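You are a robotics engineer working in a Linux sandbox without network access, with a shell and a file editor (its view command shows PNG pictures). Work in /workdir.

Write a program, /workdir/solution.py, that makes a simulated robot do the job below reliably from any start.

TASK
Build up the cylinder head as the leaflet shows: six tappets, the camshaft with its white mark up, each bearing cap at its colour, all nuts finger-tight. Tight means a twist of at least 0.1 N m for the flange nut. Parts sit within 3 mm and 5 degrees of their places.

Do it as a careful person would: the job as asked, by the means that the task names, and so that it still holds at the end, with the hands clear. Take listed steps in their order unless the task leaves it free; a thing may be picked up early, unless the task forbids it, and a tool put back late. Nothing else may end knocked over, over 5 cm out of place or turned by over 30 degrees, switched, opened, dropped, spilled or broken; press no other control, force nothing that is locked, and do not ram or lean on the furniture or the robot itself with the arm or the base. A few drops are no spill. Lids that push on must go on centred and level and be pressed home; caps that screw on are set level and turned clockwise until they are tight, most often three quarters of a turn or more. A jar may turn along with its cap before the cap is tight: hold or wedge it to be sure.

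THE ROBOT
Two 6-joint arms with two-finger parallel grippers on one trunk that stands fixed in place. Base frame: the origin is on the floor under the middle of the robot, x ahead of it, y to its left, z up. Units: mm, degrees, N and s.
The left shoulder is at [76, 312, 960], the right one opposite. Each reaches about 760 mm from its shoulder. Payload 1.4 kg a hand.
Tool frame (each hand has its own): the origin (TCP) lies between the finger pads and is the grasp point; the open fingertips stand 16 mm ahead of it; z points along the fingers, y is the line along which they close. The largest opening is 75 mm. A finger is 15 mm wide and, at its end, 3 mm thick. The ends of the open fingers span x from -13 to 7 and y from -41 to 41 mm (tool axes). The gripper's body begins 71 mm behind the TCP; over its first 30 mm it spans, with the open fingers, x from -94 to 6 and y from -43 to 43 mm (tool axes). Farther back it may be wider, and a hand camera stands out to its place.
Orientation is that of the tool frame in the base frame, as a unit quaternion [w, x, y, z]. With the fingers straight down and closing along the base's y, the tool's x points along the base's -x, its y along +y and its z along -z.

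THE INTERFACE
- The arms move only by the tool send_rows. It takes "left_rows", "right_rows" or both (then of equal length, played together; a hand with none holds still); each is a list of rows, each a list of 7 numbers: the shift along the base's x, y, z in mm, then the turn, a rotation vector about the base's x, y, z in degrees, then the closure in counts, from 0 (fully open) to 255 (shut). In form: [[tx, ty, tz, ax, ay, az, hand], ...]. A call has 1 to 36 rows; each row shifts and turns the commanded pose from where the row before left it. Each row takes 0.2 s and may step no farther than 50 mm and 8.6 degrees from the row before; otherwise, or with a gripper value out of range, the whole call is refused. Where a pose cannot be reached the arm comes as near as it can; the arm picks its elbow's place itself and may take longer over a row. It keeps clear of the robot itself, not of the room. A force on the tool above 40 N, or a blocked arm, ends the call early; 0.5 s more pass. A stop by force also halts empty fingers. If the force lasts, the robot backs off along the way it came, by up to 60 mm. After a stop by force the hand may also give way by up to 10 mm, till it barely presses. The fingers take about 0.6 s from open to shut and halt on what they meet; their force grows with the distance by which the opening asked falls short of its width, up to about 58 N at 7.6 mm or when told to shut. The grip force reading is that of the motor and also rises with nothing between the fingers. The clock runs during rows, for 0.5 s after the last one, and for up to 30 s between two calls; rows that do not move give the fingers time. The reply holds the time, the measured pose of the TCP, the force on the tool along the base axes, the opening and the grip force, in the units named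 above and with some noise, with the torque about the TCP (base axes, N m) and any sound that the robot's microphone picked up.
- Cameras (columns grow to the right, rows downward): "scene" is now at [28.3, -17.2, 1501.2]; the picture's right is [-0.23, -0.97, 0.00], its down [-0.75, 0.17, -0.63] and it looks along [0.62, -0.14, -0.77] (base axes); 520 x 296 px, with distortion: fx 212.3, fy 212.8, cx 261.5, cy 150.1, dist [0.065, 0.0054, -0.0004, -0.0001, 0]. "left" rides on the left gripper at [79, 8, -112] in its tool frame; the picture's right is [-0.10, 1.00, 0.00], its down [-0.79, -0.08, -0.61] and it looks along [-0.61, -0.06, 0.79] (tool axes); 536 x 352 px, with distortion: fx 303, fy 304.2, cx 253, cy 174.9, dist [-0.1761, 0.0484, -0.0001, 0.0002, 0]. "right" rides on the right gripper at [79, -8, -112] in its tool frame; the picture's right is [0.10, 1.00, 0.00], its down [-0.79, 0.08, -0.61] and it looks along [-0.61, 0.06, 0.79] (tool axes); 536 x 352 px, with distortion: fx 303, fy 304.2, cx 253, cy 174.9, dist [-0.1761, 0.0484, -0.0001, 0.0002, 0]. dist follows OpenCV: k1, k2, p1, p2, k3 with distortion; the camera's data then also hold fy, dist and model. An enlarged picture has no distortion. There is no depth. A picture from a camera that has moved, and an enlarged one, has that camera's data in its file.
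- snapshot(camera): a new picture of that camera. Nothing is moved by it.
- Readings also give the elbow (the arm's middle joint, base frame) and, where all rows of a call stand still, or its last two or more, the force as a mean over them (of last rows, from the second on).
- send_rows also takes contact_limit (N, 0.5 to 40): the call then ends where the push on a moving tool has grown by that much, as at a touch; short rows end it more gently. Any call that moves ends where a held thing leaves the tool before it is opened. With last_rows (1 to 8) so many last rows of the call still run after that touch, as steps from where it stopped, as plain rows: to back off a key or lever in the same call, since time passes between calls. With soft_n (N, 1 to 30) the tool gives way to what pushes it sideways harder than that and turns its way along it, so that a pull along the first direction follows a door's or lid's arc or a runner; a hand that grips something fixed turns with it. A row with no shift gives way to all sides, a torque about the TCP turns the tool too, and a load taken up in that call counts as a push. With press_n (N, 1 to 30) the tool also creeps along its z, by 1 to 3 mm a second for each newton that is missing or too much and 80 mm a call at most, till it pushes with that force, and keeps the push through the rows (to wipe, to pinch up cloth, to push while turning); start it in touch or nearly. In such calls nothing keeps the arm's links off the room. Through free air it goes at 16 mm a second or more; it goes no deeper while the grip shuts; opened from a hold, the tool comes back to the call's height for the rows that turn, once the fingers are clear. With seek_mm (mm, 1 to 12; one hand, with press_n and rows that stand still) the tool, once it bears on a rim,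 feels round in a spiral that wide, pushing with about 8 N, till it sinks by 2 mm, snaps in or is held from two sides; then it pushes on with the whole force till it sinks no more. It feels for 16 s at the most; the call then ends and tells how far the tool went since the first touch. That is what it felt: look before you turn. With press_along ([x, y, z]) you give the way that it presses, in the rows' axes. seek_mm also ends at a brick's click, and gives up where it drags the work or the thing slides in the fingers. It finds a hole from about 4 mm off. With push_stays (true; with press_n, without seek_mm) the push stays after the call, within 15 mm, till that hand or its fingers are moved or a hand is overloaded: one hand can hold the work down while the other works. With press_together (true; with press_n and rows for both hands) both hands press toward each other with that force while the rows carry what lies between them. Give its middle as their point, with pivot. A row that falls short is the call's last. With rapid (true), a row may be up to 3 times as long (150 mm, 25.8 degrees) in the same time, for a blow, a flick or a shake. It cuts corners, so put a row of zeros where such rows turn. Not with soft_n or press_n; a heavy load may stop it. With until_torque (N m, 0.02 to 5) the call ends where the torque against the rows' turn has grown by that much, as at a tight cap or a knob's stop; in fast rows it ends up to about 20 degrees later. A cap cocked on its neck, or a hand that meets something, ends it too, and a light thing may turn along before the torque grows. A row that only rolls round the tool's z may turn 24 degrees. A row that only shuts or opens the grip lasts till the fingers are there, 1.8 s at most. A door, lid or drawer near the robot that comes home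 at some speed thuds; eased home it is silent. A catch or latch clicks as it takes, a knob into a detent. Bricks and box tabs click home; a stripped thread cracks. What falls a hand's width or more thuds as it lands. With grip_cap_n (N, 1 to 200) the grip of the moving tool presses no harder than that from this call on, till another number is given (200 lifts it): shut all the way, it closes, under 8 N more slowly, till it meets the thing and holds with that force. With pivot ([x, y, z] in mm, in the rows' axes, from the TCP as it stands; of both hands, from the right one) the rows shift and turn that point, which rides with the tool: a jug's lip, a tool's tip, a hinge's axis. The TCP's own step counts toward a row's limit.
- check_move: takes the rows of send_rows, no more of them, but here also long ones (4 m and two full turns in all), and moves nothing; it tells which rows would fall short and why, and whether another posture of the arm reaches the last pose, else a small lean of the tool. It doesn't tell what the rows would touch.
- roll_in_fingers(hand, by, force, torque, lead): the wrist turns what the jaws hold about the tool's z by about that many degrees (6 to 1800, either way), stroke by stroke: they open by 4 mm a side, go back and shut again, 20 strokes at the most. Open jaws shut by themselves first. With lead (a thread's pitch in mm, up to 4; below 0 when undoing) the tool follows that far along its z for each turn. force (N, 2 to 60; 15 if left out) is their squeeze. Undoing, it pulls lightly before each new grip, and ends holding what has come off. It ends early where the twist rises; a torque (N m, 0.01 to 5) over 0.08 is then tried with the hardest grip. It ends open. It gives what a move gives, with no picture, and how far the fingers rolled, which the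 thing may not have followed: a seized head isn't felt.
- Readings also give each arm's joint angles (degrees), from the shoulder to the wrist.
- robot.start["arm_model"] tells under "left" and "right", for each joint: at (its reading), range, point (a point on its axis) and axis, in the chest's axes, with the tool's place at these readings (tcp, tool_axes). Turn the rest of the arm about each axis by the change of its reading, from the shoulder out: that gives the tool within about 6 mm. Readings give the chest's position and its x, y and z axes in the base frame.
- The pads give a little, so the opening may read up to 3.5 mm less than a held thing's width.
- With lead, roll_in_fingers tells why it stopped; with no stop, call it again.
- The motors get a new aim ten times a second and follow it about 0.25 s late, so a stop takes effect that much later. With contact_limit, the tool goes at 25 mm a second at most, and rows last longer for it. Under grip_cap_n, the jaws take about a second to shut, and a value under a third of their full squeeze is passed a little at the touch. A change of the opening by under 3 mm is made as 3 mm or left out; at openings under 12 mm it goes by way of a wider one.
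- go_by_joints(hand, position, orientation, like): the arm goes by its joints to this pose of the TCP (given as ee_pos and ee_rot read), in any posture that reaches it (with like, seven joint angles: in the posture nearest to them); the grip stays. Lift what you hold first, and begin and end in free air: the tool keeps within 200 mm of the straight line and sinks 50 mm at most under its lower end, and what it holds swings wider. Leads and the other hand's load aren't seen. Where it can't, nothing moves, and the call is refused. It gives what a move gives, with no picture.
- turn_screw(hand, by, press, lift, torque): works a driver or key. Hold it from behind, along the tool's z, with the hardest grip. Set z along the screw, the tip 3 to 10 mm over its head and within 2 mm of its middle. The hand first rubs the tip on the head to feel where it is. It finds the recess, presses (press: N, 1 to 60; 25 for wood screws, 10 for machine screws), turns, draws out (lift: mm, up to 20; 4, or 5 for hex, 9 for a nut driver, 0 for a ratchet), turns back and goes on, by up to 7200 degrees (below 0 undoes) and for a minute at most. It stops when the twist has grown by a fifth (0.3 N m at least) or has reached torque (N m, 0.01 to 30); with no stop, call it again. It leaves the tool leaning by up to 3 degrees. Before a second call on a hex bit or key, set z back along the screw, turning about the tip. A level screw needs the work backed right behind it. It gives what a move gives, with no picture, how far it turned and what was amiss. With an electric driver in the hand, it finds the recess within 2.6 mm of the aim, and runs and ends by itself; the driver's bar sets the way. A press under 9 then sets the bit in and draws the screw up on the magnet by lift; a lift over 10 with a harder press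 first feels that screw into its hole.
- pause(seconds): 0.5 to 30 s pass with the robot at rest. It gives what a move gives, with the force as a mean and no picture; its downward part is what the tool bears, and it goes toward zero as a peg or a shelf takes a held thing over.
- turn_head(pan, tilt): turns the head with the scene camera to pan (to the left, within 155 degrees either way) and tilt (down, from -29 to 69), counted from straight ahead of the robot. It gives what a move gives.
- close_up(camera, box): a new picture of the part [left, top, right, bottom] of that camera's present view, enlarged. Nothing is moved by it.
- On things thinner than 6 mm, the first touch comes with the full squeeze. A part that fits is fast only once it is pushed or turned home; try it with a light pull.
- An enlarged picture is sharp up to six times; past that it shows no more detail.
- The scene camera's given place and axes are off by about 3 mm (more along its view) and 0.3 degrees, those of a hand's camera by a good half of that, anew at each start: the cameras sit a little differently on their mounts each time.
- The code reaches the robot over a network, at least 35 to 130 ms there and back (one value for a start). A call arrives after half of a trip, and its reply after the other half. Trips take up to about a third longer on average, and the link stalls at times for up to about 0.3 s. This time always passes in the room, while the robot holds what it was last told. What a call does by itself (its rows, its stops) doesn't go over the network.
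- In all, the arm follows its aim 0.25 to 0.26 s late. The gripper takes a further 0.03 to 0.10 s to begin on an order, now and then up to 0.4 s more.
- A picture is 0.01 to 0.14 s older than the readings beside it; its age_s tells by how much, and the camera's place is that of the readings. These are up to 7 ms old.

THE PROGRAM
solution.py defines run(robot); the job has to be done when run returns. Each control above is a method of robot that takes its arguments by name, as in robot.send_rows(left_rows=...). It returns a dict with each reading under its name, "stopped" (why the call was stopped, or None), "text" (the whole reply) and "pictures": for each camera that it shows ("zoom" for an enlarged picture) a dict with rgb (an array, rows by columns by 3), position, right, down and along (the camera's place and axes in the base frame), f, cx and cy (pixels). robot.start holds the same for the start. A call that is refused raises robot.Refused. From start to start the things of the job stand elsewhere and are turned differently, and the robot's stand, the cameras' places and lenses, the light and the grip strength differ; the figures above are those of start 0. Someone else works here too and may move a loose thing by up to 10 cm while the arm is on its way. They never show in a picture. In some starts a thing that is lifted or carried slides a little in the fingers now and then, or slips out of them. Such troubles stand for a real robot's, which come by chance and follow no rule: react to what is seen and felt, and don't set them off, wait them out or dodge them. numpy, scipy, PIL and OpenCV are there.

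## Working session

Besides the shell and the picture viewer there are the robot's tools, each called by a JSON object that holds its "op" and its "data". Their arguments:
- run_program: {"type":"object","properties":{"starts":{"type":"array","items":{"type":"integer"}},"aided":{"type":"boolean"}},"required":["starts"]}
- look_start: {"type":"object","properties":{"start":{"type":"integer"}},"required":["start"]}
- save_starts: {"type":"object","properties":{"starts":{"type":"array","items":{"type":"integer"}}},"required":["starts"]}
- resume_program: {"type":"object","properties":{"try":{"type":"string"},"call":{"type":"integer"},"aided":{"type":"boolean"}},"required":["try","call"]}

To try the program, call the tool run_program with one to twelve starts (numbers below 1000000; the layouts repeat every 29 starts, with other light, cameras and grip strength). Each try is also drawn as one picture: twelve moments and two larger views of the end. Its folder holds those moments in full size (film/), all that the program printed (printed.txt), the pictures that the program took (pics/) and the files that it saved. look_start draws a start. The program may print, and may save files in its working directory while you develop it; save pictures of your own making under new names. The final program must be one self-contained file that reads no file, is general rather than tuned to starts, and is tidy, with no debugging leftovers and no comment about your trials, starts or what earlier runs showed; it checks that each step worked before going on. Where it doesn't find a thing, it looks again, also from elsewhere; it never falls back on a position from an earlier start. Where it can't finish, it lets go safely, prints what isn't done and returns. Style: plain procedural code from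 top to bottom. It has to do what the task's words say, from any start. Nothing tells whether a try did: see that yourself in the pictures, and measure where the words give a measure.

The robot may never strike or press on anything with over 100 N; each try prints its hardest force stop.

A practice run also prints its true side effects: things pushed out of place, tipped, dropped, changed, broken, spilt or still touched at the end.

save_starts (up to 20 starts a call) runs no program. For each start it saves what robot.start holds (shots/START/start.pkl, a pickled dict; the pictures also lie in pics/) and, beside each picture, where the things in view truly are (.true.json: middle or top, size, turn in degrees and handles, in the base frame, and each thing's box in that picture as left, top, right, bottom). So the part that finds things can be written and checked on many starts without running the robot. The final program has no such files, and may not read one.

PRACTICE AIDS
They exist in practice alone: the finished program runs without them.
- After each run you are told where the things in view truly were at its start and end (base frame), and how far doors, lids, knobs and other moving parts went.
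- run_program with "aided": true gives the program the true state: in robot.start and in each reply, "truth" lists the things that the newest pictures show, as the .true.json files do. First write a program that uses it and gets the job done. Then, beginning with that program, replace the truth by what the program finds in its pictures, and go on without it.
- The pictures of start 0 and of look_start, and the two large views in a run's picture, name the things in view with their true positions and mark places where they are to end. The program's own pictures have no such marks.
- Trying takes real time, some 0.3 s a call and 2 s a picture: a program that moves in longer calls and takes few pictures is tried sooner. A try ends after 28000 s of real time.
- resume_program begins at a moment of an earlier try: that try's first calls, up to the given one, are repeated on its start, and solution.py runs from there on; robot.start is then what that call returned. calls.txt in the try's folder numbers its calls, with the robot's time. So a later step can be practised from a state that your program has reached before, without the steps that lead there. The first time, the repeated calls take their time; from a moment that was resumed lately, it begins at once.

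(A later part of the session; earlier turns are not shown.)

```bash
cd /workdir && cat src/7_handle.py
```

```text
# ---------------------------------------------------------------- taking and placing

def held_pose(hand):
    return tool_pose(hand) @ arms[hand]['held']


def tool_for(hand, T, height=0):
    """The tool pose that brings the held part to pose T, or that high over it."""
    return shift(0, 0, height) @ T @ inv(arms[hand]['held'])


def views_of(hand, part, T, width):
    if part['kind'] == 'camshaft':
        return [take(hand, middle(part['kind'], T), width + 40), take(hand)]
    return [take(hand, middle(part['kind'], T), width)]


def look_at(hand, part, within):
    """Finds a loose part again with the hand's camera, or the head if that hides it. Tells whether it lies as it was thought to."""
    kind, start = part['kind'], part['pose']
    if start[2, 3] < -40 and behind_head(middle(kind, start) - (0, 0, 5), camera_pose(hand)[:3, 3]):
        sight_head(hand, [take(hand)], within)
        return True
    views = views_of(hand, part, start, 70 + 2 * within)
    ahead = [(other, inv(views[0]['pose']) @ other['pose']) for other in world['parts'] if other['state'] == 'loose']
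    for other, T in ahead:
        if 30 < T[2, 3] < (inv(views[0]['pose']) @ start)[2, 3] - 15 and other['kind'] != 'camshaft':
            bar(views[0], *bulk(other))
    doubt = spread(within, within, 3, 1, 1, KINDS[kind]['askew'] if stands(part) else 8, about=start)
    doubt += spread(0, 0, 0, 0, 3 * (kind == 'camshaft'), 20 * (kind == 'nut') + 0.01)
    T, _, support = find(views, KINDS[kind]['model'], start, doubt, within, turns_of(kind))
    if within > 5:
        other, better = (any_roll(views, [start], within) if kind == 'camshaft' else
                         lie_of(kind, views[0], (*middle(kind, start)[:2], floor_of(kind, start)), within))
        T, support = (other, better) if better > support + 0.06 else (T, support)
    if support < 0.32 or is_another_cap(views[0], part['name'], T):
        raise Trouble('the %s is not where it was' % part['name'])
    if within > 5 and kind == 'tappet':
        T = end_for_end(views[0], T, start)
    part['pose'] = T @ spin(2, -heading(inv(start) @ T) * (kind in ROUND))
    return np.linalg.norm(step_between(start, part['pose'])[3:]) < (7 if kind == 'camshaft' else 16)


def look_at_load(hand, views, doubt):
    """Measures how the part sits in the fingers, if it shows."""
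    arm = arms[hand]
    kind, start = arm['part']['kind'], views[0]['tool'] @ arm['held']
    twist = {'tappet': 0.01, 'nut': 15}.get(kind, doubt)
    T, _, support = find([dict(view, barred=0 * view['barred']) for view in views], KINDS[kind]['model'], start,
                         spread(*[doubt] * 5, twist), 2 + 2 * doubt, turns_of(kind) if kind == 'nut' else (np.eye(4),), blurs=(3, 2, 1.3, 1))
    arm['load_seen'] = support > 0.3
    if arm['load_seen']:
        arm['held'] = inv(views[0]['tool']) @ T @ spin(2, -heading(inv(start) @ T) * (kind in ROUND))
    return support


def look_at_work(hand, within=0, doubt=0.7):
    """Sights the part in the fingers, and the head round it; that is searched for `within` so many mm."""
    arm = arms[hand]
    part = arm['part']
    views = views_of(hand, part, shift(0, 0, -6) @ held_pose(hand), 100)
    look_at_load(hand, views, doubt)
    if within and len(views) == 1:
        views.append(take(hand))
    for view, hull in itertools.product(views, hulls(part['kind'], 1)):
        blot(view, apply(held_pose(hand), hull))
    return sight_head(hand, views[::-1], within)


def narrowed(opening, T):
    """An opening, made less where the tool is rolled, to keep the lower finger off the table."""
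    return opening * (1 - 0.5 * abs(T[2, 1]))


def pick(hand, part, turn, grip):
    """Takes a part, unless it turns out to lie otherwise than was thought.

    `grip` is the tool's pose in the part's frame once that is turned by `turn`."""
    arm, (width, opening) = arms[hand], width_of(part['kind'], grip)

    def goal():
        return part['pose'] @ turn @ grip

    world['failures'].append((hand, goal()))
    travel(hand, over(hand, goal(), 30), narrowed(opening, goal()))
    if not (look_at(hand, part, 15) and elbow(hand, joints_for(hand, goal())) > LOW[2] + 2):
        world['failures'].pop()
        return False
    for height in (21, 0) if opening < width + 14 else (0,):
        for _ in range(3):
            line(hand, shift(0, 0, height) @ goal(), 6)
            look_at(hand, part, 3)
            if settle(hand, shift(0, 0, height) @ goal(), (1.8, 1.8, 1.5, 2.5, 2.5, 5), PADS, tries=4) < 1.9:
                break
        else:
            raise Trouble('the fingers do not get round the %s' % part['name'])
    if abs(set_fingers(hand, 0, KINDS[part['kind']]['squeeze']) - width) > 5:
        raise Trouble('the fingers have missed the %s' % part['name'])
    world['failures'].pop()
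    arm['held'] = shift((apply(inv(tool_pose(hand)) @ goal(), PADS) - PADS) * (1, 0, 1)) @ inv(grip)
    arm['load_at'] = middle(part['kind'], arm['held'])
    part.update(state='held', pose=part['pose'] @ turn)
    hold(hand, part)
    lift(hand)
    look_at_load(hand, views_of(hand, part, held_pose(hand), 70), 1.5)
    return True


def let_go(hand, gap):
    """Takes the strain off the arm, opens the fingers and draws them up."""
    arm = arms[hand]
    part = arm['part']
    part.update(pose=held_pose(hand), state='loose')
    hold(hand, None)
    rest = resting(hand, arm['q'])
    send(hand, [(rest, 0)] * 3 + [(rest, gap)] * 3)
    lift(hand)


def put_down(hand, spots):
    """Sets the held part down on one of the spots."""
    arm = arms[hand]
    part, goal = arm['part'], landing(hand, spots)
    level = TABLE if goal is not part['pose'] else goal[2, 3]
    travel(hand, over(hand, tool_for(hand, goal), 25))
    look_at_load(hand, views_of(hand, part, held_pose(hand), 70), 2)
    line(hand, tool_for(hand, goal, -4), 4, free=False, rest=2)
    let_go(hand, narrowed(width_of(part['kind'], inv(arm['held']))[1], tool_for(hand, goal)))
    part['moves'] = part.get('moves', 0) + 1
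    if lean(goal) < 40 and part['kind'] != 'camshaft':
        part['pose'] = shift(*part['pose'][:2, 3], level) @ spin(2, heading(part['pose']))


def rake(part):
    """Draws a part that lies too far off for a grip toward the robot."""
    for within in (15, 15, 4):
        cost, hand, T, way = raking(part)
        if cost == np.inf:
            raise Trouble('no hand reaches the %s' % part['name'])
        before = middle(part['kind'], part['pose'])
        clear_for(hand)
        travel(hand, over(hand, T, 25), 0)
        look_at(hand, part, within)
        off = middle(part['kind'], part['pose']) - before
        if np.linalg.norm(off) < 3:
            break
    T = shift(off) @ T
    line(hand, shift(0, 0, 10) @ T, 5)
    settle(hand, T, (2, 3, 4, 6, 6, 6), PADS, 7, 4)
    land(hand, PADS, apply(T, PADS)[2] - 5)
    line(hand, shift(way) @ tool_pose(hand), 4, free=False, down=2.5)
    lift(hand, 48)


def align(hand, goal):
    """Brings the held part to where the shoulder alone would lower it onto the pose `goal`. Tells whether it is about there."""
    arm = arms[hand]
    slack, hover = (KINDS[arm['part']['kind']][key] for key in ('slack', 'hover'))
    for _ in range(4):
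        settle(hand, tool_for(hand, goal), slack, arm['held'][:3, 3], hover, 4)
        look_at_work(hand)
        miss = np.linalg.norm((miss_at(hand, tool_for(hand, goal), arm['held'][:3, 3], True)[0] + (0, 0, hover, 0, 0, 0)) / slack)
        if not 1.4 < miss < 9:
            break
    return miss < 3


def land(hand, point, height):
    """Lowers a point of the tool toward a height by the shoulder alone; the other joints stay stuck."""
    arm = arms[hand]
    change = np.eye(6)[1] * (height - apply(tool_pose(hand), point)[2]) / jacobian(hand, arm['q'], point)[2, 1]
    follow(hand, [arm['q'] + change * k / 4 for k in range(1, 5)], free=False, rest=2)


def work_in(hand, T, point, first, last, sway=(1, 1)):
    """Bears down toward tool pose T and pushes a point of the tool round in a widening circle.

    `first` and `last` give the sideways and the downward force at the start and at the end."""
    arm, q = arms[hand], joints_for(hand, T)
    centre = resting(hand, q) + np.eye(6)[1] * (arm['lead'][1, 1] - arm['lead'][0, 1]) / 2
    pushes = [(sway[0] * side * np.cos(k), sway[1] * side * np.sin(k), -down) for k, (side, down) in enumerate(np.linspace(first, last, 19))]
    send(hand, [(centre + lead_for(hand, q, push, point), arm['asked']) for push in pushes + [(0, 0, -last[1])] * 2])


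def attitude_for(hand, mouth):
    """The pose in which the part, as it is now held, best starts into its place, and how deep it can be guided."""
    arm = arms[hand]
    ways = [(inv(arm['held']), sink, cost) for sink, cost in SINKS[arm['part']['kind']] + ((-2, 30),)]
    costs, turns = grip_costs(hand, arm['part'], mouth, 'fit', ways)
    if not np.isfinite(costs.min()):
        raise Trouble('the %s sits askew in the fingers' % arm['part']['name'])
    return mouth @ turns[costs.argmin()], ways[costs.argmin()][1]


def carry_over(hand, mouth):
    """Carries the held part over its place till it and the head are both plainly seen. Returns its attitude."""
    arm = arms[hand]
    for doubt in (2, 2, 4, 6):
        goal, sink = attitude_for(hand, mouth)
        before = arm['held']
        travel(hand, over(hand, tool_for(hand, goal), 35))
        if look_at_work(hand, 18, doubt) > 0.4 and arm['load_seen'] and np.abs(step_between(before, arm['held'])).max() < 4:
            return goal, sink
    world['failures'].append((hand, tool_for(hand, goal)))
    raise Trouble('the %s is not plainly seen over its place' % arm['part']['name'])


def insert(hand, mouth):
    """Guides the held part into its place from the pose `mouth` on, and lets it go."""
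    arm = arms[hand]
    name, kind = arm['part']['name'], KINDS[arm['part']['kind']]

    def has_entered(depth):
        off = held_pose(hand) - mouth
        return lean(held_pose(hand)) < 10 and -off[2, 3] > (depth if np.linalg.norm(off[:2, 3]) < 1.3 else max(depth, 3.5))

    for tries_left in (3, 2, 1, 0):
        goal, sink = carry_over(hand, mouth)
        depth = max(3, min(sink, 6))
        world['failures'].append((hand, tool_for(hand, goal)))
        line(hand, tool_for(hand, goal, kind['hover'] + 6), 5)
        if look_at_work(hand, 8) > 0.4 and align(hand, goal):
            land(hand, arm['held'][:3, 3], mouth[2, 3] - depth - 1)
            look_at_work(hand)
            for forces in (((0.8, 0.5), (1.5, 2.5)), ((1.4, 1.5), (2.2, 4))):
                if not has_entered(depth - 1.5):
                    work_in(hand, tool_for(hand, goal, -depth), arm['held'][:3, 3], *forces, kind['sway'])
                    look_at_work(hand)
            if has_entered(min(sink - 1, 2) if tries_left else -3):
                break
        lift(hand)
    else:
        raise Trouble('the %s does not go in' % name)
    world['failures'].pop()
    if mouth[2, 3] - held_pose(hand)[2, 3] < sink - 5:
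        line(hand, tool_for(hand, goal, -sink), 4, free=False)
    let_go(hand, kind['width'] + (12 if name == 'camshaft' else 6))


def press_home(part, force):
    """Presses with shut fingers on a part that has stuck on its way down."""
    kind = KINDS[part['kind']]
    top, proud = shift(*part['place'], kind['seat'] + kind['solids'][0][6]), part['pose'][2, 3] - kind['seat']
    ways = np.array([top @ spin(2, np.arange(0, 360, 10)) @ pinch(-1, tilt) for tilt in TILTS])
    costs = {hand: pose_costs(hand, ways, 0, obstacles(part), 2, 30) + np.abs(TILTS)[:, None] / 10 for hand in HANDS}
    hand = min(HANDS, key=lambda hand: costs[hand].min())
    if not np.isfinite(costs[hand].min()):
        raise Trouble('no hand can press on the %s' % part['name'])
    T = ways.reshape(-1, 4, 4)[costs[hand].argmin()]
    clear_for(hand)
    travel(hand, over(hand, T, proud + 35), 0)
    find_head_again(hand)
    line(hand, shift(0, 0, proud + 14) @ T, 5)
    sight_head(hand, [take(hand)], 8)
    settle(hand, shift(0, 0, proud) @ T, (2, 2, 4, 6, 6, 15), PADS, 8, 4)
    land(hand, PADS, apply(T, PADS)[2] + proud - 2)
    work_in(hand, T, PADS, (0.3 * force, 0.6 * force), (0.5 * force, force))
    lift(hand)
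```

```bash
cd /workdir && cat src/5b_parts.py
```

```text
def corners(solid, margin=0):
    x, y, a, b, r, bottom, top = solid
    return list(itertools.product((x - a - r - margin, x + a + r + margin), (y - b - r - margin, y + b + r + margin), (bottom, top + margin)))


def grid_of(xs, ys, z):
    return np.stack(np.meshgrid(xs, ys, [z], indexing='ij'), -1)[:, :, 0]


def bar(view, T, solids):
    for solid in solids:
        blot(view, apply(T, corners(solid, 2.5)))


def bar_known(view):
    """Bars all that is known to stand about, but for the head."""
    for name in {'leaflet', 'cradle'} & set(world['fixtures']):
        if name == 'leaflet' or 'camshaft' not in missing():
            bar(view, *world['fixtures'][name])
    for part in world['parts']:
        bar(view, *bulk(part))
    return view


def is_barred(view, point):
    return sample(view['barred'], project(view, point)[None, None]).any()


def behind_head(point, eye):
    return not len(in_sight(np.array([point]), eye, [(-54, -128, TABLE, 54, 128, 0)]))


def find_leaflet():
    """Finds the leaflet by the pale border of its sheet."""
    view = take('scene', (220, 0, 20), 1000)
    bar(view, np.eye(4), HEAD_SOLIDS)
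    white, grid = view['rgb'].min(2), grid_of(np.arange(90, 330, 3), np.arange(-300, 300, 3), TABLE)
    up = (LEAFLET[0] - LEAFLET[1]) / 304
    pairs = [((0, y, 0) + 5 * up, (-9, y, 0)) for y in range(-200, 201, 25)]
    pairs += [(k * up + (0, 204 * s, 0), k * up + (0, 220 * s, 0)) for k in range(10, 280, 30) for s in (-1, 1)]
    guesses = []
    for yaw in range(-24, 25, 3):
        inside, outside = (np.array([sample(white, project(view, grid + apply(spin(2, yaw), point))) for point in side]) for side in zip(*pairs))
        score = np.clip(inside - outside, -0.1, 0.15).mean(0)
        guesses.append((score.max(), shift(grid.reshape(-1, 3)[score.argmax()]) @ spin(2, yaw)))
    T, _, support = fit([view], leaflet_model, max(guesses, key=lambda guess: guess[0])[1], spread(9, 9, 1, 0.3, 0.3, 3), blurs=(8, 5, 3, 2))
    if support > 0.4:
        world['fixtures']['leaflet'] = (T, LEAFLET_SOLIDS)


FRONT_EDGE = -282
TABLE_GRID = grid_of(np.arange(FRONT_EDGE, 340, 1.5), np.arange(-580, 580, 1.5), TABLE + 10)


def mapped(view, image, grid):
    """An image of a view at the points of a grid, and which of them it shows."""
    uv = project(view, grid)
    inside = (uv > 1).all(2) & (uv < np.array(view['barred'].shape[::-1]) - 2).all(2)
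    return sample(image, uv), inside & (apply(inv(view['pose']), grid)[..., 2] > 60) & (sample(view['barred'], uv) == 0)


def table_map(view):
    """A view of the table as from above: the log of its colours over those of the wood round about."""
    colours, inside = mapped(view, view['rgb'], TABLE_GRID)
    colours[~inside] = np.median(colours[inside], 0) if inside.any() else 0
    wood = cv2.medianBlur((colours * 255).astype(np.uint8), 61) / np.float32(255)
    return np.log((colours + 0.03) / (wood + 0.03)) * inside[..., None]


def peaks(score, least, apart, grid=TABLE_GRID):
    """Places on a grid where a score is highest round about."""
    tops = (score == cv2.dilate(score, np.ones((apart, apart)))) & (score > least)
    return sorted(zip(score[tops], grid[tops]), key=lambda peak: -peak[0])[:12]


def standing(view, point, height):
    """Where a thing stands whose point at this height shows at a point of the table grid."""
    eye = view['pose'][:3, 3]
    return shift(eye + (point - eye) * (TABLE + height - eye[2]) / (point[2] - eye[2]) - (0, 0, height))


def hints(view):
    """Guesses at parts, by colour: the score, the name, and poses to try."""
    r, g, b = np.moveaxis(table_map(view), -1, 0)
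    steel = np.clip((b - r) / 0.25, 0, 1)
    brass = np.clip(np.maximum(g - b - 0.1, -(r + g) / 2 - 0.5) / 0.4, 0, 1) * (b - r < 0.3)
    blurred = lambda image, mm: cv2.GaussianBlur(image, (0, 0), mm / 1.5)
    found = [(score, 'tappet', [standing(view, at, 15)]) for score, at in peaks(blurred(steel, 7), 0.25, 15)]
    found += [(score, 'nut', [standing(view, at, 6) @ spin(2, turn) for turn in (0, 20, 40)]) for score, at in peaks(blurred(brass, 4), 0.2, 11)]
    marks = {'red': np.minimum(r - g - 0.4, r - b - 0.2), 'yellow': np.minimum(g - b - 0.5, g + 0.1), 'blue': b - r - 0.9}
    for colour, lead in marks.items():
        for score, at in peaks(blurred(np.clip(lead / 0.3, 0, 1), 4), 0.3, 31):
            found.append((score, colour + ' cap', [standing(view, at, 18) @ spin(2, turn) for turn in range(0, 180, 12)]))
    shaft = np.zeros((165, 165), np.float32)
    shaft[76:89] = 1 / (13 * 165)
    shaft[62:68] = shaft[97:103] = -0.5 / (12 * 165)
    small = cv2.resize(steel, None, fx=1 / 3, fy=1 / 3, interpolation=cv2.INTER_AREA)
    best = (0,)
    for turn in range(0, 180, 4):
        kernel = cv2.resize(cv2.warpAffine(shaft, cv2.getRotationMatrix2D((82, 82), turn, 1), shaft.shape), (55, 55), interpolation=cv2.INTER_AREA)
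        score = cv2.filter2D(small, -1, 9 * kernel, borderType=cv2.BORDER_CONSTANT)
        i, j = np.unravel_index(score.argmax(), score.shape)
        best = max(best, (score.max(), turn, 3 * i, 3 * j))
    if best[0] > 0.3:
        T = standing(view, TABLE_GRID[best[2] + 1, best[3] + 1], 38) @ shift(0, 0, 35)
        found.append((best[0], 'camshaft', [T @ spin(2, best[1] + end) @ shift(0, -14, 0) for end in (0, 180)]))
    return found


def level_at(points):
    """The height of the deck, the plate or the table at these places."""
    x, y = np.abs(points[..., 0]), np.abs(points[..., 1])
    return np.where((x < 54) & (y < 128), 0, np.where((x < 70) & (y < 160), PLATE, TABLE))


def changes(view, first):
    """Guesses at fallen parts, by where a view shows edges that the first one from there did not."""
    now, then = (cv2.morphologyEx(each['smooth'], cv2.MORPH_GRADIENT, np.ones((3, 3))).max(2) for each in (view, first))
    view, ground = bar_known(dict(view, barred=0 * view['barred'])), TABLE_GRID.copy()
    ground[..., 2] = level_at(ground) + 10
    fresh = np.maximum(now - cv2.dilate(then, np.ones((3, 3))), 0) * (view['barred'] == 0)
    score, inside = mapped(view, cv2.GaussianBlur(fresh, (0, 0), 5), ground)
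    return [(score, at, view, first) for score, at in peaks(score * inside, 0.008, 21, ground) if not behind_head(at, view['pose'][:3, 3])]


def support_in(view, model, T):
    return fit([view], model, T, 1e-6 * np.eye(6), blurs=(1,))[2]


def misses_at(kind, T):
    """How often a hand has failed to find or to grip a part there."""
    return sum(np.linalg.norm((apply(tool, PADS) - middle(kind, T))[:2]) < 14 for _, tool in world['failures'])


def lie_of(kind, view, at, within):
    """The likeliest pose of a small part that lies somehow on a level face near a point of it, and its support."""
    model, fits = KINDS[kind]['model'], []
    for rest in rests(kind):
        start = shift(at) @ rest
        doubt = spread(within, within, 2, 3, 3, 10, about=start) + spread(0, 0, 0, 0, 0, 20 * (kind == 'nut'))
        fits += [fit([view], model, start, doubt, T, (4, 2.5, 1.5, 1)) for T in likely_places(view, model, start, within, 2)]
    shown = [len(outline_in(view, model, T)[0]) / len(model(apply(inv(T), view['pose'][:3, 3]))) for T, _, _ in fits]
    return max([(T, support * min(1, 1.4 * share)) for (T, _, support), share in zip(fits, shown)], key=lambda result: result[1], default=(None, 0))


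def leaning(view, T, heights):
    """The pose of a camshaft that shows where pose T would, but has its ends at these heights over the table."""
    tail, wheel = (standing(view, end, height)[:3, 3] + (0, 0, height) for end, height in zip(apply(T, [(0, -122, 0), (0, 139, 0)]), heights))
    pitch = np.degrees(np.arcsin((heights[1] - heights[0]) / 261))
    return shift((tail + wheel) / 2) @ spin(2, bearing(wheel, tail[:2]) - 90) @ spin(0, pitch) @ shift(0, -8, 0)


def any_roll(views, poses, within):
    """The likeliest pose of a camshaft that lies near one of the poses, rolled in any way, and its support."""
    fits = [find(views, camshaft_model, T @ roll, spread(within, within, 10, 5, 15, 4, about=roll), within, count=2, blurs=(5, 3, 1.7, 1))
            for T in poses for roll in spin(1, np.arange(0, 360, 30))]
    T, _, support = max(fits, key=lambda result: result[2])
    return T, support


def end_for_end(view, T, expected):
    """A tappet's pose T or its reverse. Where an end shows, the closed one looks even and the hollow one has a pin in a ring of shade."""
    eye = apply(inv(T), view['pose'][:3, 3])
    end, reverse = 24 * (eye[2] > 12), T[:3, 2] @ expected[:3, 2] < 0
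    if abs(eye[2] - 12) - 12 > 0.25 * np.linalg.norm(eye):
        rings = np.array([project(view, apply(T, arc((0, 0, end), radius, 24)[:, :3])) for radius in (1.5, 5, 7, 9)])
        shade = np.log(sample(view['rgb'], rings).mean(2) + 0.03)
        hollow = np.median(np.abs(shade[0] - shade[1])) > 0.35
        if hollow or shade.std() < 0.2:
            reverse = hollow == (end > 0)
    return T @ shift(0, 0, 24) @ spin(0, 180) if reverse else T


def is_another_cap(view, name, T):
    """Whether a cap that stands at pose T shows the mark of another colour."""
    if kind_of(name) != 'cap' or lean(T) > 12:
        return False
    mark = sample(view['rgb'], project(view, apply(T, grid_of(np.linspace(-11, 11, 9), (-3, 0, 3), 18.2))))
    return any(paint(mark, colour).mean() > 0.6 for colour in BEARINGS if colour not in name)


def missing():
    """The names of the parts that the job needs and that are not accounted for."""
    return list(Counter(name for name, _ in STEPS) - Counter(part['name'] for part in world['parts']))


def find_fallen(name, guesses):
    """Adds a part that lies in any way at one of the guesses: a score, a point, a view and, if there is one, an earlier view."""
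    kind, tried, found = kind_of(name), [], []
    model = KINDS[kind]['model']
    for _, at, view, first in sorted(guesses, key=lambda guess: -guess[0]):
        if len(tried) == 5 or is_barred(bar_known(view), at) or any(np.linalg.norm(at - other) < 15 for other in tried):
            continue
        tried.append(at)
        T, support = lie_of(kind, bar_known(take(view['camera'], at, 130)), (*at[:2], level_at(at)), 26 if kind == 'cap' else 12)
        if support > (0.36 if first else 0.48) and T[0, 3] > FRONT_EDGE + 10 and misses_at(kind, T) < 3:
            gain = support_in(view, model, T) - support_in(first, model, T) if first else 1
            if gain > 0.12 and not is_another_cap(view, name, T):
                found.append((support + gain, T))
    if found:
        world['parts'].append(dict(name=name, kind=kind, pose=max(found, key=lambda result: result[0])[1], state='loose'))


def find_shaft_on_head():
    """Adds a camshaft that has fallen across the head."""
    poses = [shift(x, 0, 32) @ spin(2, turn) for x in (0, -45) for turn in (-24, -8, 8, 24)]
    T, support = any_roll([take('scene', (0, 0, 0), 450)], poses, 30)
    if support > 0.5:
        world['parts'].append(dict(name='camshaft', kind='camshaft', pose=T, state='loose'))


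def recognise(views):
    """Adds the parts that the views show standing on the table, large ones first, none within another. Returns the guesses."""
    for view in views:
        bar(view, np.eye(4), HEAD_SOLIDS)
    guesses, wanted = [(*hint, view) for view in views for hint in hints(bar_known(view))], missing()
    for _, name, tries, view in sorted(guesses, key=lambda guess: (list(KINDS).index(kind_of(guess[1])), -guess[0])):
        kind = kind_of(name)
        if is_barred(view, middle(kind, tries[0])) or name not in (wanted if kind in ROUND else missing()):
            continue
        model, within = KINDS[kind]['model'], 25 if kind == 'camshaft' else 5
        fits = [fit([view], model, T, spread(within, within, 0.5, 0.3, 0.3, KINDS[kind]['askew'] or 0.01), likely)
                for T in tries for likely in likely_places(view, model, T, within, 2)]
        T, _, support = max(fits, key=lambda result: result[2], default=(None, None, 0))
        if kind == 'camshaft' and (support < 0.55 or 'cradle' in world['fixtures']):
            fallen, better = any_roll([view], [leaning(view, T, heights) for T in tries for heights in ((14, 27), (12, 113), (100, 27))], 30)
            T, support = (fallen, better) if better > support + 0.05 else (T, support)
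        if support > 0.42 and (kind == 'camshaft' or T[0, 3] > FRONT_EDGE + 8 and misses_at(kind, T) < 3
                               and clearance(T[None, None, :3, 3], obstacles())[0] > 5):
            world['parts'].append(dict(name=name, kind=kind, pose=T, state='loose'))
            if kind == 'camshaft':
                world['fixtures'].setdefault('cradle', (shift(*T[:2, 3], TABLE) @ spin(2, heading(T)), CRADLE_SOLIDS))
            for other in views:
                bar_known(other)
    return guesses


def survey():
    """Looks over the table with the scene camera and lists the loose parts anew."""
    world['parts'] = fitted()
    find_leaflet()
    views = [take('scene', (x, y, TABLE), 600) for x in (-140, 160) for y in (-300, 0, 300)]
    recognise(views)
    firsts = world.setdefault('first views', views)
    for name in missing():
        if name != 'camshaft':
            find_fallen(name, [guess for pair in zip(views, firsts) for guess in changes(*pair)])
        elif 'cradle' in world['fixtures']:
            find_shaft_on_head()


def view_of_head():
    return take('scene', (0, 10, 10), 340)


def past_posts(view):
    """A view from the robot's side with the near posts and studs barred."""
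    view = dict(view, barred=0 * view['barred'])
    for solid in HEAD_SOLIDS:
        if solid[0] == -STUD_X:
            blot(view, corners(solid, 0.7))
    return view


def newly_at(name, place, before, after):
    """The part that has come to a place on the head between two views, if there is one."""
    kind = kind_of(name)
    model, seat, mouth = (KINDS[kind][key] for key in ('model', 'seat', 'mouth'))
    if kind == 'tappet':
        model, before, after = tappet_top_model, past_posts(before), past_posts(after)
    doubt = spread(1, 2, 2, 1, 5, 1) if kind == 'camshaft' else spread(0.5, 0.5, 2, 2, 4, 20 if kind == 'nut' else 1)
    turns = {'nut': turns_of(kind), 'camshaft': spin(1, np.arange(0, 360, 20))}.get(kind, [np.eye(4)])
    fits = [fit([after], model, shift(*place, z) @ turn, doubt) for z in np.arange(seat, mouth + 3, 2) for turn in turns]
    for T, _, support in sorted(fits, key=lambda result: -result[2]):
        if T[2, 3] > seat - 4 and support > max(0.42, support_in(before, model, T) + 0.12):
            return dict(name=name, kind=kind, pose=T, state='loose', place=place)
```

```bash
cd /workdir && cat src/4_models.py
```

```text
# ---------------------------------------------------------------- the things' shapes

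BEARINGS = {'red': 80, 'yellow': 0, 'blue': -80}
BORES = (100, 60, 20, -20, -60, -100)
STUD_X, STUD_TOP, POST_TOP = 24, 57.25, 25.9
# Sections of a finger: z, back x, front x, thickness.
FINGER = ((15, -5.4, 6, 3), (4, -15.2, 6, 4.1), (-6, -24.1, 6, 5.9), (-14, -31.3, 6, 8.2), (-28, -43.7, 6.5, 13.9),
          (-50, -62, 8, 22), (-70, -80, 8, 26))


def head_model(eye):
    edges, boxes = [], [(-50, -127, -62, 50, 127, -1.5)]
    for y in BEARINGS.values():
        edges += [rectangle((-52.64, y - 9.05, 4.87), (-46, y + 9.05, 4.87), 3),
                  rectangle((-33.33, y - 6.92, 9.27), (-33.33, y + 6.92, 23.43), 2.5)]
        boxes.append((-15, y - 6, 0, 15, y + 6, 16))
        for s in (-1, 1):
            stud = (s * STUD_X, y)
            edges += [flanks(stud, 3.89, 28, 55, eye, 8),
                      arc((*stud, STUD_TOP), 2.85, 6, bearing(eye, stud) + 180, 160),
                      rectangle((s * 15.2, y - 8.93, POST_TOP), (s * 33, y + 8.93, POST_TOP), 4.3)]
            edges += [segment((s * x, y + side, 2), (s * x, y + side, 25), 4) for x in (15.2, 32.9) for side in (-8.55, 8.55)]
            boxes += [(s * 15, y - 8.8, 0, s * 33, y + 8.8, POST_TOP), (s * STUD_X - 3, y - 3, 0, s * STUD_X + 3, y + 3, 56)]
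        port = [arc((0, 9.22 * s, 0), 13, 6, 90 * s, 175) for s in (-1, 1)]
        port += [segment((13 * s, -9.22 * s, 0), (13 * s, 9.22 * s, 0), 5) for s in (-1, 1)]
        port = moved(shift(-55.74, y, -40.1) @ spin(1, 90), np.vstack(port))
        port[:, 0] += 3.45 * ((np.cross(port[:, 3:], (1, 0, 0)) * (eye - port[:, :3])).sum(1) < 0)
        edges.append(port)
    for y in BORES:
        near, steep = bearing(eye, (0, y)), eye[2] > np.hypot(eye[0], eye[1] - y)
        edges += [arc((0, y, 0), 13.18, 16, near + 180, 180),
                  arc((0, y, 0), 13.18, 12, near, 160) if steep else arc((0, y, 1), 14.2, 10, near, 90)]
    plate = rectangle((-69.74, -159.56, -82.3), (69.74, 159.56, -82.3), 13)
    plate[:, 2] -= 5.7 * ((np.cross(plate[:, 3:], (0, 0, 1)) * (eye - plate[:, :3])).sum(1) > 0)
    for s in (-1, 1):
        edges += [arc((57.9 * s, y, -81.3), 7.81, 10) for y in (-147.8, 147.8)]
        edges += [segment((50.64 * s, y, -60), (50.64 * s, y, -12), 6) for y in (-127.74, 127.74)]
        edges += [segment((-44, 127.9 * s, z), (44, 127.9 * s, z), 10) for z in (0, -62.7)]
        edges.append(rectangle((45.34 * s, -127.9, 4.53), (53.83 * s, 127.9, 4.53), 11))
        boxes.append((45.4 * s, -127.9, -4, 53.7 * s, 127.9, 4.3))
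    edges = [in_sight(np.vstack(edges + [plate]), eye, boxes + fitted_boxes())]
    for part in fitted():
        if part['kind'] not in ROUND:
            own = moved(part['pose'], KINDS[part['kind']]['model'](apply(inv(part['pose']), eye)))
            edges.append(in_sight(own[::3], eye, boxes + fitted_boxes(part)))
    return np.vstack(edges)


def fingers_model(eye):
    """The outline of the wide open fingers, in the tool's frame."""
    lines = (((6.37, 2.83, 14), (7, 8.26, -18), 14), ((7, 11.42, -23), (7, 20.64, -45), 8), ((6.37, 2.83, 14.93), (6.37, 0, 14.93), 3),
             ((6.37, 0, 14.93), (-5, 0, 14.93), 6), ((-7.5, 0.1, 12), (-16.5, -0.05, 1), 8))
    return np.vstack([segment(*((x, s * (OPEN / 2 + y), z) for x, y, z in (a, b)), n) for a, b, n in lines for s in (-1, 1)])


LEAFLET = np.array([(152, 211.5, 263), (0, 211.5, 0), (0, -211.5, 0), (152, -211.5, 263)])


def leaflet_model(eye):
    """The leaning sheet, from the middle of its foot."""
    return polyline([*LEAFLET, LEAFLET[0]], 10)


def tappet_top_model(eye):
    """As much of a tappet as stands out of its bore."""
    near = bearing(eye)
    return np.vstack([arc((0, 0, 23.3), 12.95, 12, near, 140), arc((0, 0, 24), 12.2, 48, near), flanks((0, 0), 12.95, 14, 22, eye, 4)])


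def tappet_model(eye):
    near = bearing(eye)
    edges = [arc((0, 0, 23.3), 12.95, 12, near, 140), arc((0, 0, 0.8), 12.95, 14, near, 150), flanks((0, 0), 12.95, 2, 12, eye, 6)]
    edges += [arc((0, 0, 24), 12.2, 48, near)] * int(eye[2] > 24) + [arc((0, 0, 0), 12.2, 48, near)] * int(eye[2] < 0)
    return np.vstack(edges + [flanks((0, 0), 12.95, 12, 22, eye, 6)] * int(eye[2] < 16))


def nut_model(eye):
    """A flange nut, its flats square to x."""
    near = bearing(eye)
    edges = [arc((0, 0, 0.28), 8.5, 20, near, 190), arc((0, 0, 1.4), 8.5, 10, near, 120)]
    if eye[2] > 11:
        edges += [arc((0, 0, 11), 6.22, 24, near), arc((0, 0, 11), 4.34, 24, near)]
    if eye[2] < 0:
        edges += [arc((0, 0, 0.1), 8.4, 18, near + 180, 170), arc((0, 0, 0), 4.34, 24, near)]
    for turn in range(0, 360, 60):
        if abs(wrap(turn + 30 - near)) < 115:
            edges.append(moved(spin(2, turn + 30), segment((7.55, 0, 3), (7.55, 0, 9.5), 4)))
        if abs(wrap(turn - near)) < 75:
            edges += [moved(spin(2, turn), segment((6.5, -3.75, z), (6.5, 3.75, z), 4)) for z in (2.6, 10.7)[:1 + int(eye[2] < 11)]]
    return past_disc(np.vstack(edges), eye, 8.4, 0, 1.4)


def cap_model(eye):
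    """A bearing cap, its length along x."""
    level = 0.17 * np.hypot(*eye[:2])
    faces = [18] * int(eye[2] - 18 > level) + [0] * int(eye[2] < -level)
    edges = [rectangle((-14.65, -5.26, 18.2), (14.65, 5.26, 18.2), 1.5)] * (18 in faces)
    for s in (-1, 1):
        edges.append(moved(shift(0, 6 * s, 0) @ spin(0, 90), arc((0, 0, 0), 11.6, 10, 90, 170)))
        for z in faces:
            edges += [arc((STUD_X * s, 0, z), 4.31, 16), segment(((14.9 if z else 11.6) * s, -6, z), ((14.9 if z else 11.6) * s, 6, z), 6)]
        if 18 not in faces and s * eye[1] > abs(eye[0]):
            edges.append(segment((-14, 6 * s, 18), (14, 6 * s, 18), 14))
        if faces or s * eye[0] > 0:
            edges += [segment((x * s, -7, z), (x * s, 7, z), 10) for x, z in ((32.8, 18), (33.1, 0.2))]
        edges += [segment((17 * s, y, z), (31 * s, y, z), 6) for y in (-9.1, 9.1) for z in (0.2, 18)]
        for x, y in itertools.product((-7, 7), repeat=2):
            sides = flanks((STUD_X * s + x, y), 2.1, 2, 16, eye, 4 if faces else 14)
            edges.append(sides[((sides[:, :2] - (STUD_X * s + x, y)) * (x, y) > -1).all(1)])
    return in_sight(np.vstack(edges), eye, [(-33, -9.3, 0, -15, 9.3, 18), (15, -9.3, 0, 33, 9.3, 18), (-15, -6, 0, 15, 6, 18)])


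def camshaft_model(eye):
    """The camshaft along y, white mark up. It is drawn standing on end and then laid down."""
    lying = spin(0, -90)
    eye = apply(inv(lying), eye)
    lobe = np.vstack([arc((0, 0, 0), 14.75, 14, 180, 253), arc((14.6, 0, 0), 6.04, 4, 0, 107),
                      segment((8.8, -11.85, 0), (18.2, -4.85, 0), 4), segment((18.2, 4.85, 0), (8.8, 11.85, 0), 4)])
    tooth = polyline([(23.9, -3.07, 0), (27.4, 0, 0), (23.9, 3.07, 0)], 9)
    teeth = np.vstack([moved(spin(2, 360 / 22 * k - 90), tooth) for k in range(1, 22)])
    discs = [(moved(spin(2, nose), lobe), 14.75, y - 5.55, y + 5.55) for y, nose in zip(BORES, np.repeat((-90, 150, 30), 2))]
    discs += [(arc((0, 0, 0), r, 20), r, a, b) for r, a, b in ((13, 6.6, 9.4), (13, -9.4, -6.6), (16, 133, 149), (11, -122, 140))]
    discs.append((teeth, 24, 136.2, 142))
    edges = [flanks((0, 0), 11, -122, 133, eye, 60), rectangle((-3.55, -28.3, 135.6), (3.55, -28.3, 142.5), 1.7)]
    edges += [segment((x, -28.3, z), (x, -17, z), 5) for x in (-3.55, 3.55) for z in (135.6, 142.5)]
    for rim, _, low, high in discs:
        front = (np.cross(rim[:, 3:], (0, 0, 1)) * (eye - rim[:, :3])).sum(1) > 0
        edges += [moved(shift(0, 0, z), rim[front | (s * (eye[2] - z) > 0)]) for z, s in ((low, -1), (high, 1))]
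    edges = in_sight(np.vstack(edges), eye, [(-3.55, -28.3, 135.6, 3.55, -14, 142.5)])
    for _, radius, low, high in discs:
        edges = past_disc(edges, eye, radius, low, high)
    return moved(lying, edges)


# A solid is an upright block with rounded corners: x, y, half length, half width, radius, bottom, top.
HEAD_SOLIDS = [(0, 0, 54, 128, 0, TABLE, 0), (0, 0, 70, 160, 0, TABLE, PLATE)] + [
    (58 * s, y, 0, 0, 8, TABLE, PLATE + 7) for s in (-1, 1) for y in (-148, 148)] + [
    (49.6 * s, 0, 4.3, 128, 0, 0, 4.6) for s in (-1, 1)] + [
    (x * s, y, *shape) for y in BEARINGS.values() for s in (-1, 1) for x, *shape in (
        (STUD_X, 0, 0, 3.9, 0, STUD_TOP), (STUD_X, 8.9, 8.9, 0, 0, POST_TOP), (12, 3, 6, 0, 0, POST_TOP), (4.5, 4.5, 6, 0, 0, 18))]
LEAFLET_SOLIDS = [(100 + 0.29 * z, 0, 100 - 0.29 * z, 213, 0, 0, z + 11) for z in range(0, 263, 11)]
CRADLE_SOLIDS = [(0, 0, 22, 100, 0, 0, 9), (0, 80, 22, 6, 0, 0, 34), (0, -80, 22, 6, 0, 0, 34)]
ROBOT_SOLIDS = [(0, 0, 172, 500, 0, 0, 860), (60, 300, 0, 0, 60, 0, 1000), (60, -300, 0, 0, 60, 0, 1000)]
# askew: doubt about a found part's turn; width: where it is gripped; opening, squeeze: of the fingers, to take it;
# mouth, seat: its height as it starts into its place, and in it; hover: how far over the mouth it is lined up;
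# slack: how well, along and about each axis; sway: how hard it is worked in along x and y.
KINDS = {
    'camshaft': dict(model=camshaft_model, askew=2, width=22, opening=56, squeeze=200, kg=0.8,
                     mouth=33, seat=26, hover=8, slack=(1.5, 0.6, 4, 0.8, 1.5, 1), sway=(0.7, 3.3),
                     solids=[(0, 6, 9, 128, 0, -11, 11), (0, 141, 16, 8, 0, -16, 16)]
                     + [(0, 139, a, 3.5, 0, -b, b) for a, b in ((27.5, 14), (23.5, 23.5), (14, 28.5))]
                     + [(0, y, 12, 1.5, 0, -13, 13) for y in (-8, 8)]
                     + [(x, y, 15, 5.6, 0, -16, top) for y, x, top in zip(BORES, (0, 0, -2, -2, 2, 2), (21, 21, 15, 15, 15, 15))]),
    'cap': dict(model=cap_model, askew=6, width=12, opening=40, squeeze=40, kg=0.04,
                mouth=STUD_TOP, seat=26.3, hover=5, slack=(0.6, 0.6, 3, 2.5, 2.5, 1.2), sway=(1, 1),
                solids=[(0, 0, 15, 6, 0, 0, 18), (24, 0, 9, 9, 0, 0, 18), (-24, 0, 9, 9, 0, 0, 18)]),
    'tappet': dict(model=tappet_model, askew=0, width=26, opening=48, squeeze=40, kg=0.05,
                   mouth=0, seat=-11.6, hover=5, slack=(0.6, 0.6, 3, 2.5, 2.5, 15), sway=(1, 1),
                   solids=[(0, 0, 0, 0, 13, 0, 24)]),
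    'nut': dict(model=nut_model, askew=20, width=13, opening=34, squeeze=40, kg=0.01,
                mouth=STUD_TOP, seat=44.1, hover=5, slack=(0.6, 0.6, 3, 2.5, 2.5, 15), sway=(1, 1),
                solids=[(0, 0, 0, 0, 7, 0, 11), (0, 0, 0, 0, 8.5, 0, 3)]),
}
ROUND = ('tappet', 'nut')
PADS = (0, 0, 9)


def kind_of(name):
    return name.split()[-1]


def turns_of(kind):
    askew = KINDS[kind]['askew']
    return [spin(2, turn) for turn in ((0, -askew, askew) if askew else (0,))]


def middle(kind, T):
    return apply(T, (0, 20, 0) if kind == 'camshaft' else (0, 0, KINDS[kind]['solids'][0][6] / 2))


def fitted():
    return [part for part in world['parts'] if part['state'] == 'fitted']


def fitted_boxes(without=None):
    """Boxes round the parts that already sit on the head."""
    return [(*(part['pose'][:3, 3] + (x - a - r, y - b - r, bottom)), *(part['pose'][:3, 3] + (x + a + r, y + b + r, top)))
            for part in fitted() if part is not without for x, y, a, b, r, bottom, top in KINDS[part['kind']]['solids']]


def hulls(kind, margin=0.0):
    """For each solid of a part, points on its outline."""
    return [np.vstack([arc((x + i * a, y + j * b, z), r + margin, 12 if r else 4)[:, :3]
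                       for i in (-1, 1) for j in (-1, 1) for z in (bottom - margin, top + margin)])
            for x, y, a, b, r, bottom, top in KINDS[kind]['solids']]


def hull(kind):
    return np.vstack(hulls(kind))


def rests(kind):
    """The ways in which a small part may lie on a level face, its middle over the origin."""
    ways = []
    for tipped in (0, 101 if kind == 'nut' else 90, 180):
        T = spin(0, tipped) @ shift(-middle(kind, np.eye(4)))
        turns = range(0, 360, 15) if tipped % 180 else {'tappet': (0,), 'nut': (0, 20, 40), 'cap': range(0, 180, 12)}[kind]
        ways += [shift(0, 0, -apply(T, hull(kind))[:, 2].min()) @ spin(2, turn) @ T for turn in turns]
    return ways


SHAFT_ON_TABLE = shift(0, 0, 20.3) @ spin(0, 3)


def stands(part):
    return lean(part['pose']) < 12


def floor_of(kind, T):
    return apply(T, hull(kind))[:, 2].min()


def bulk(part):
    """A part's pose and solids; a block round it if it is not upright."""
    if stands(part):
        return part['pose'], KINDS[part['kind']]['solids']
    points = apply(part['pose'], hull(part['kind']))
    (x, y), (length, width), turn = cv2.minAreaRect(points[:, :2].astype(np.float32))
    return shift(x, y, 0) @ spin(2, turn), [(0, 0, length / 2, width / 2, 0, points[:, 2].min(), points[:, 2].max())]
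```

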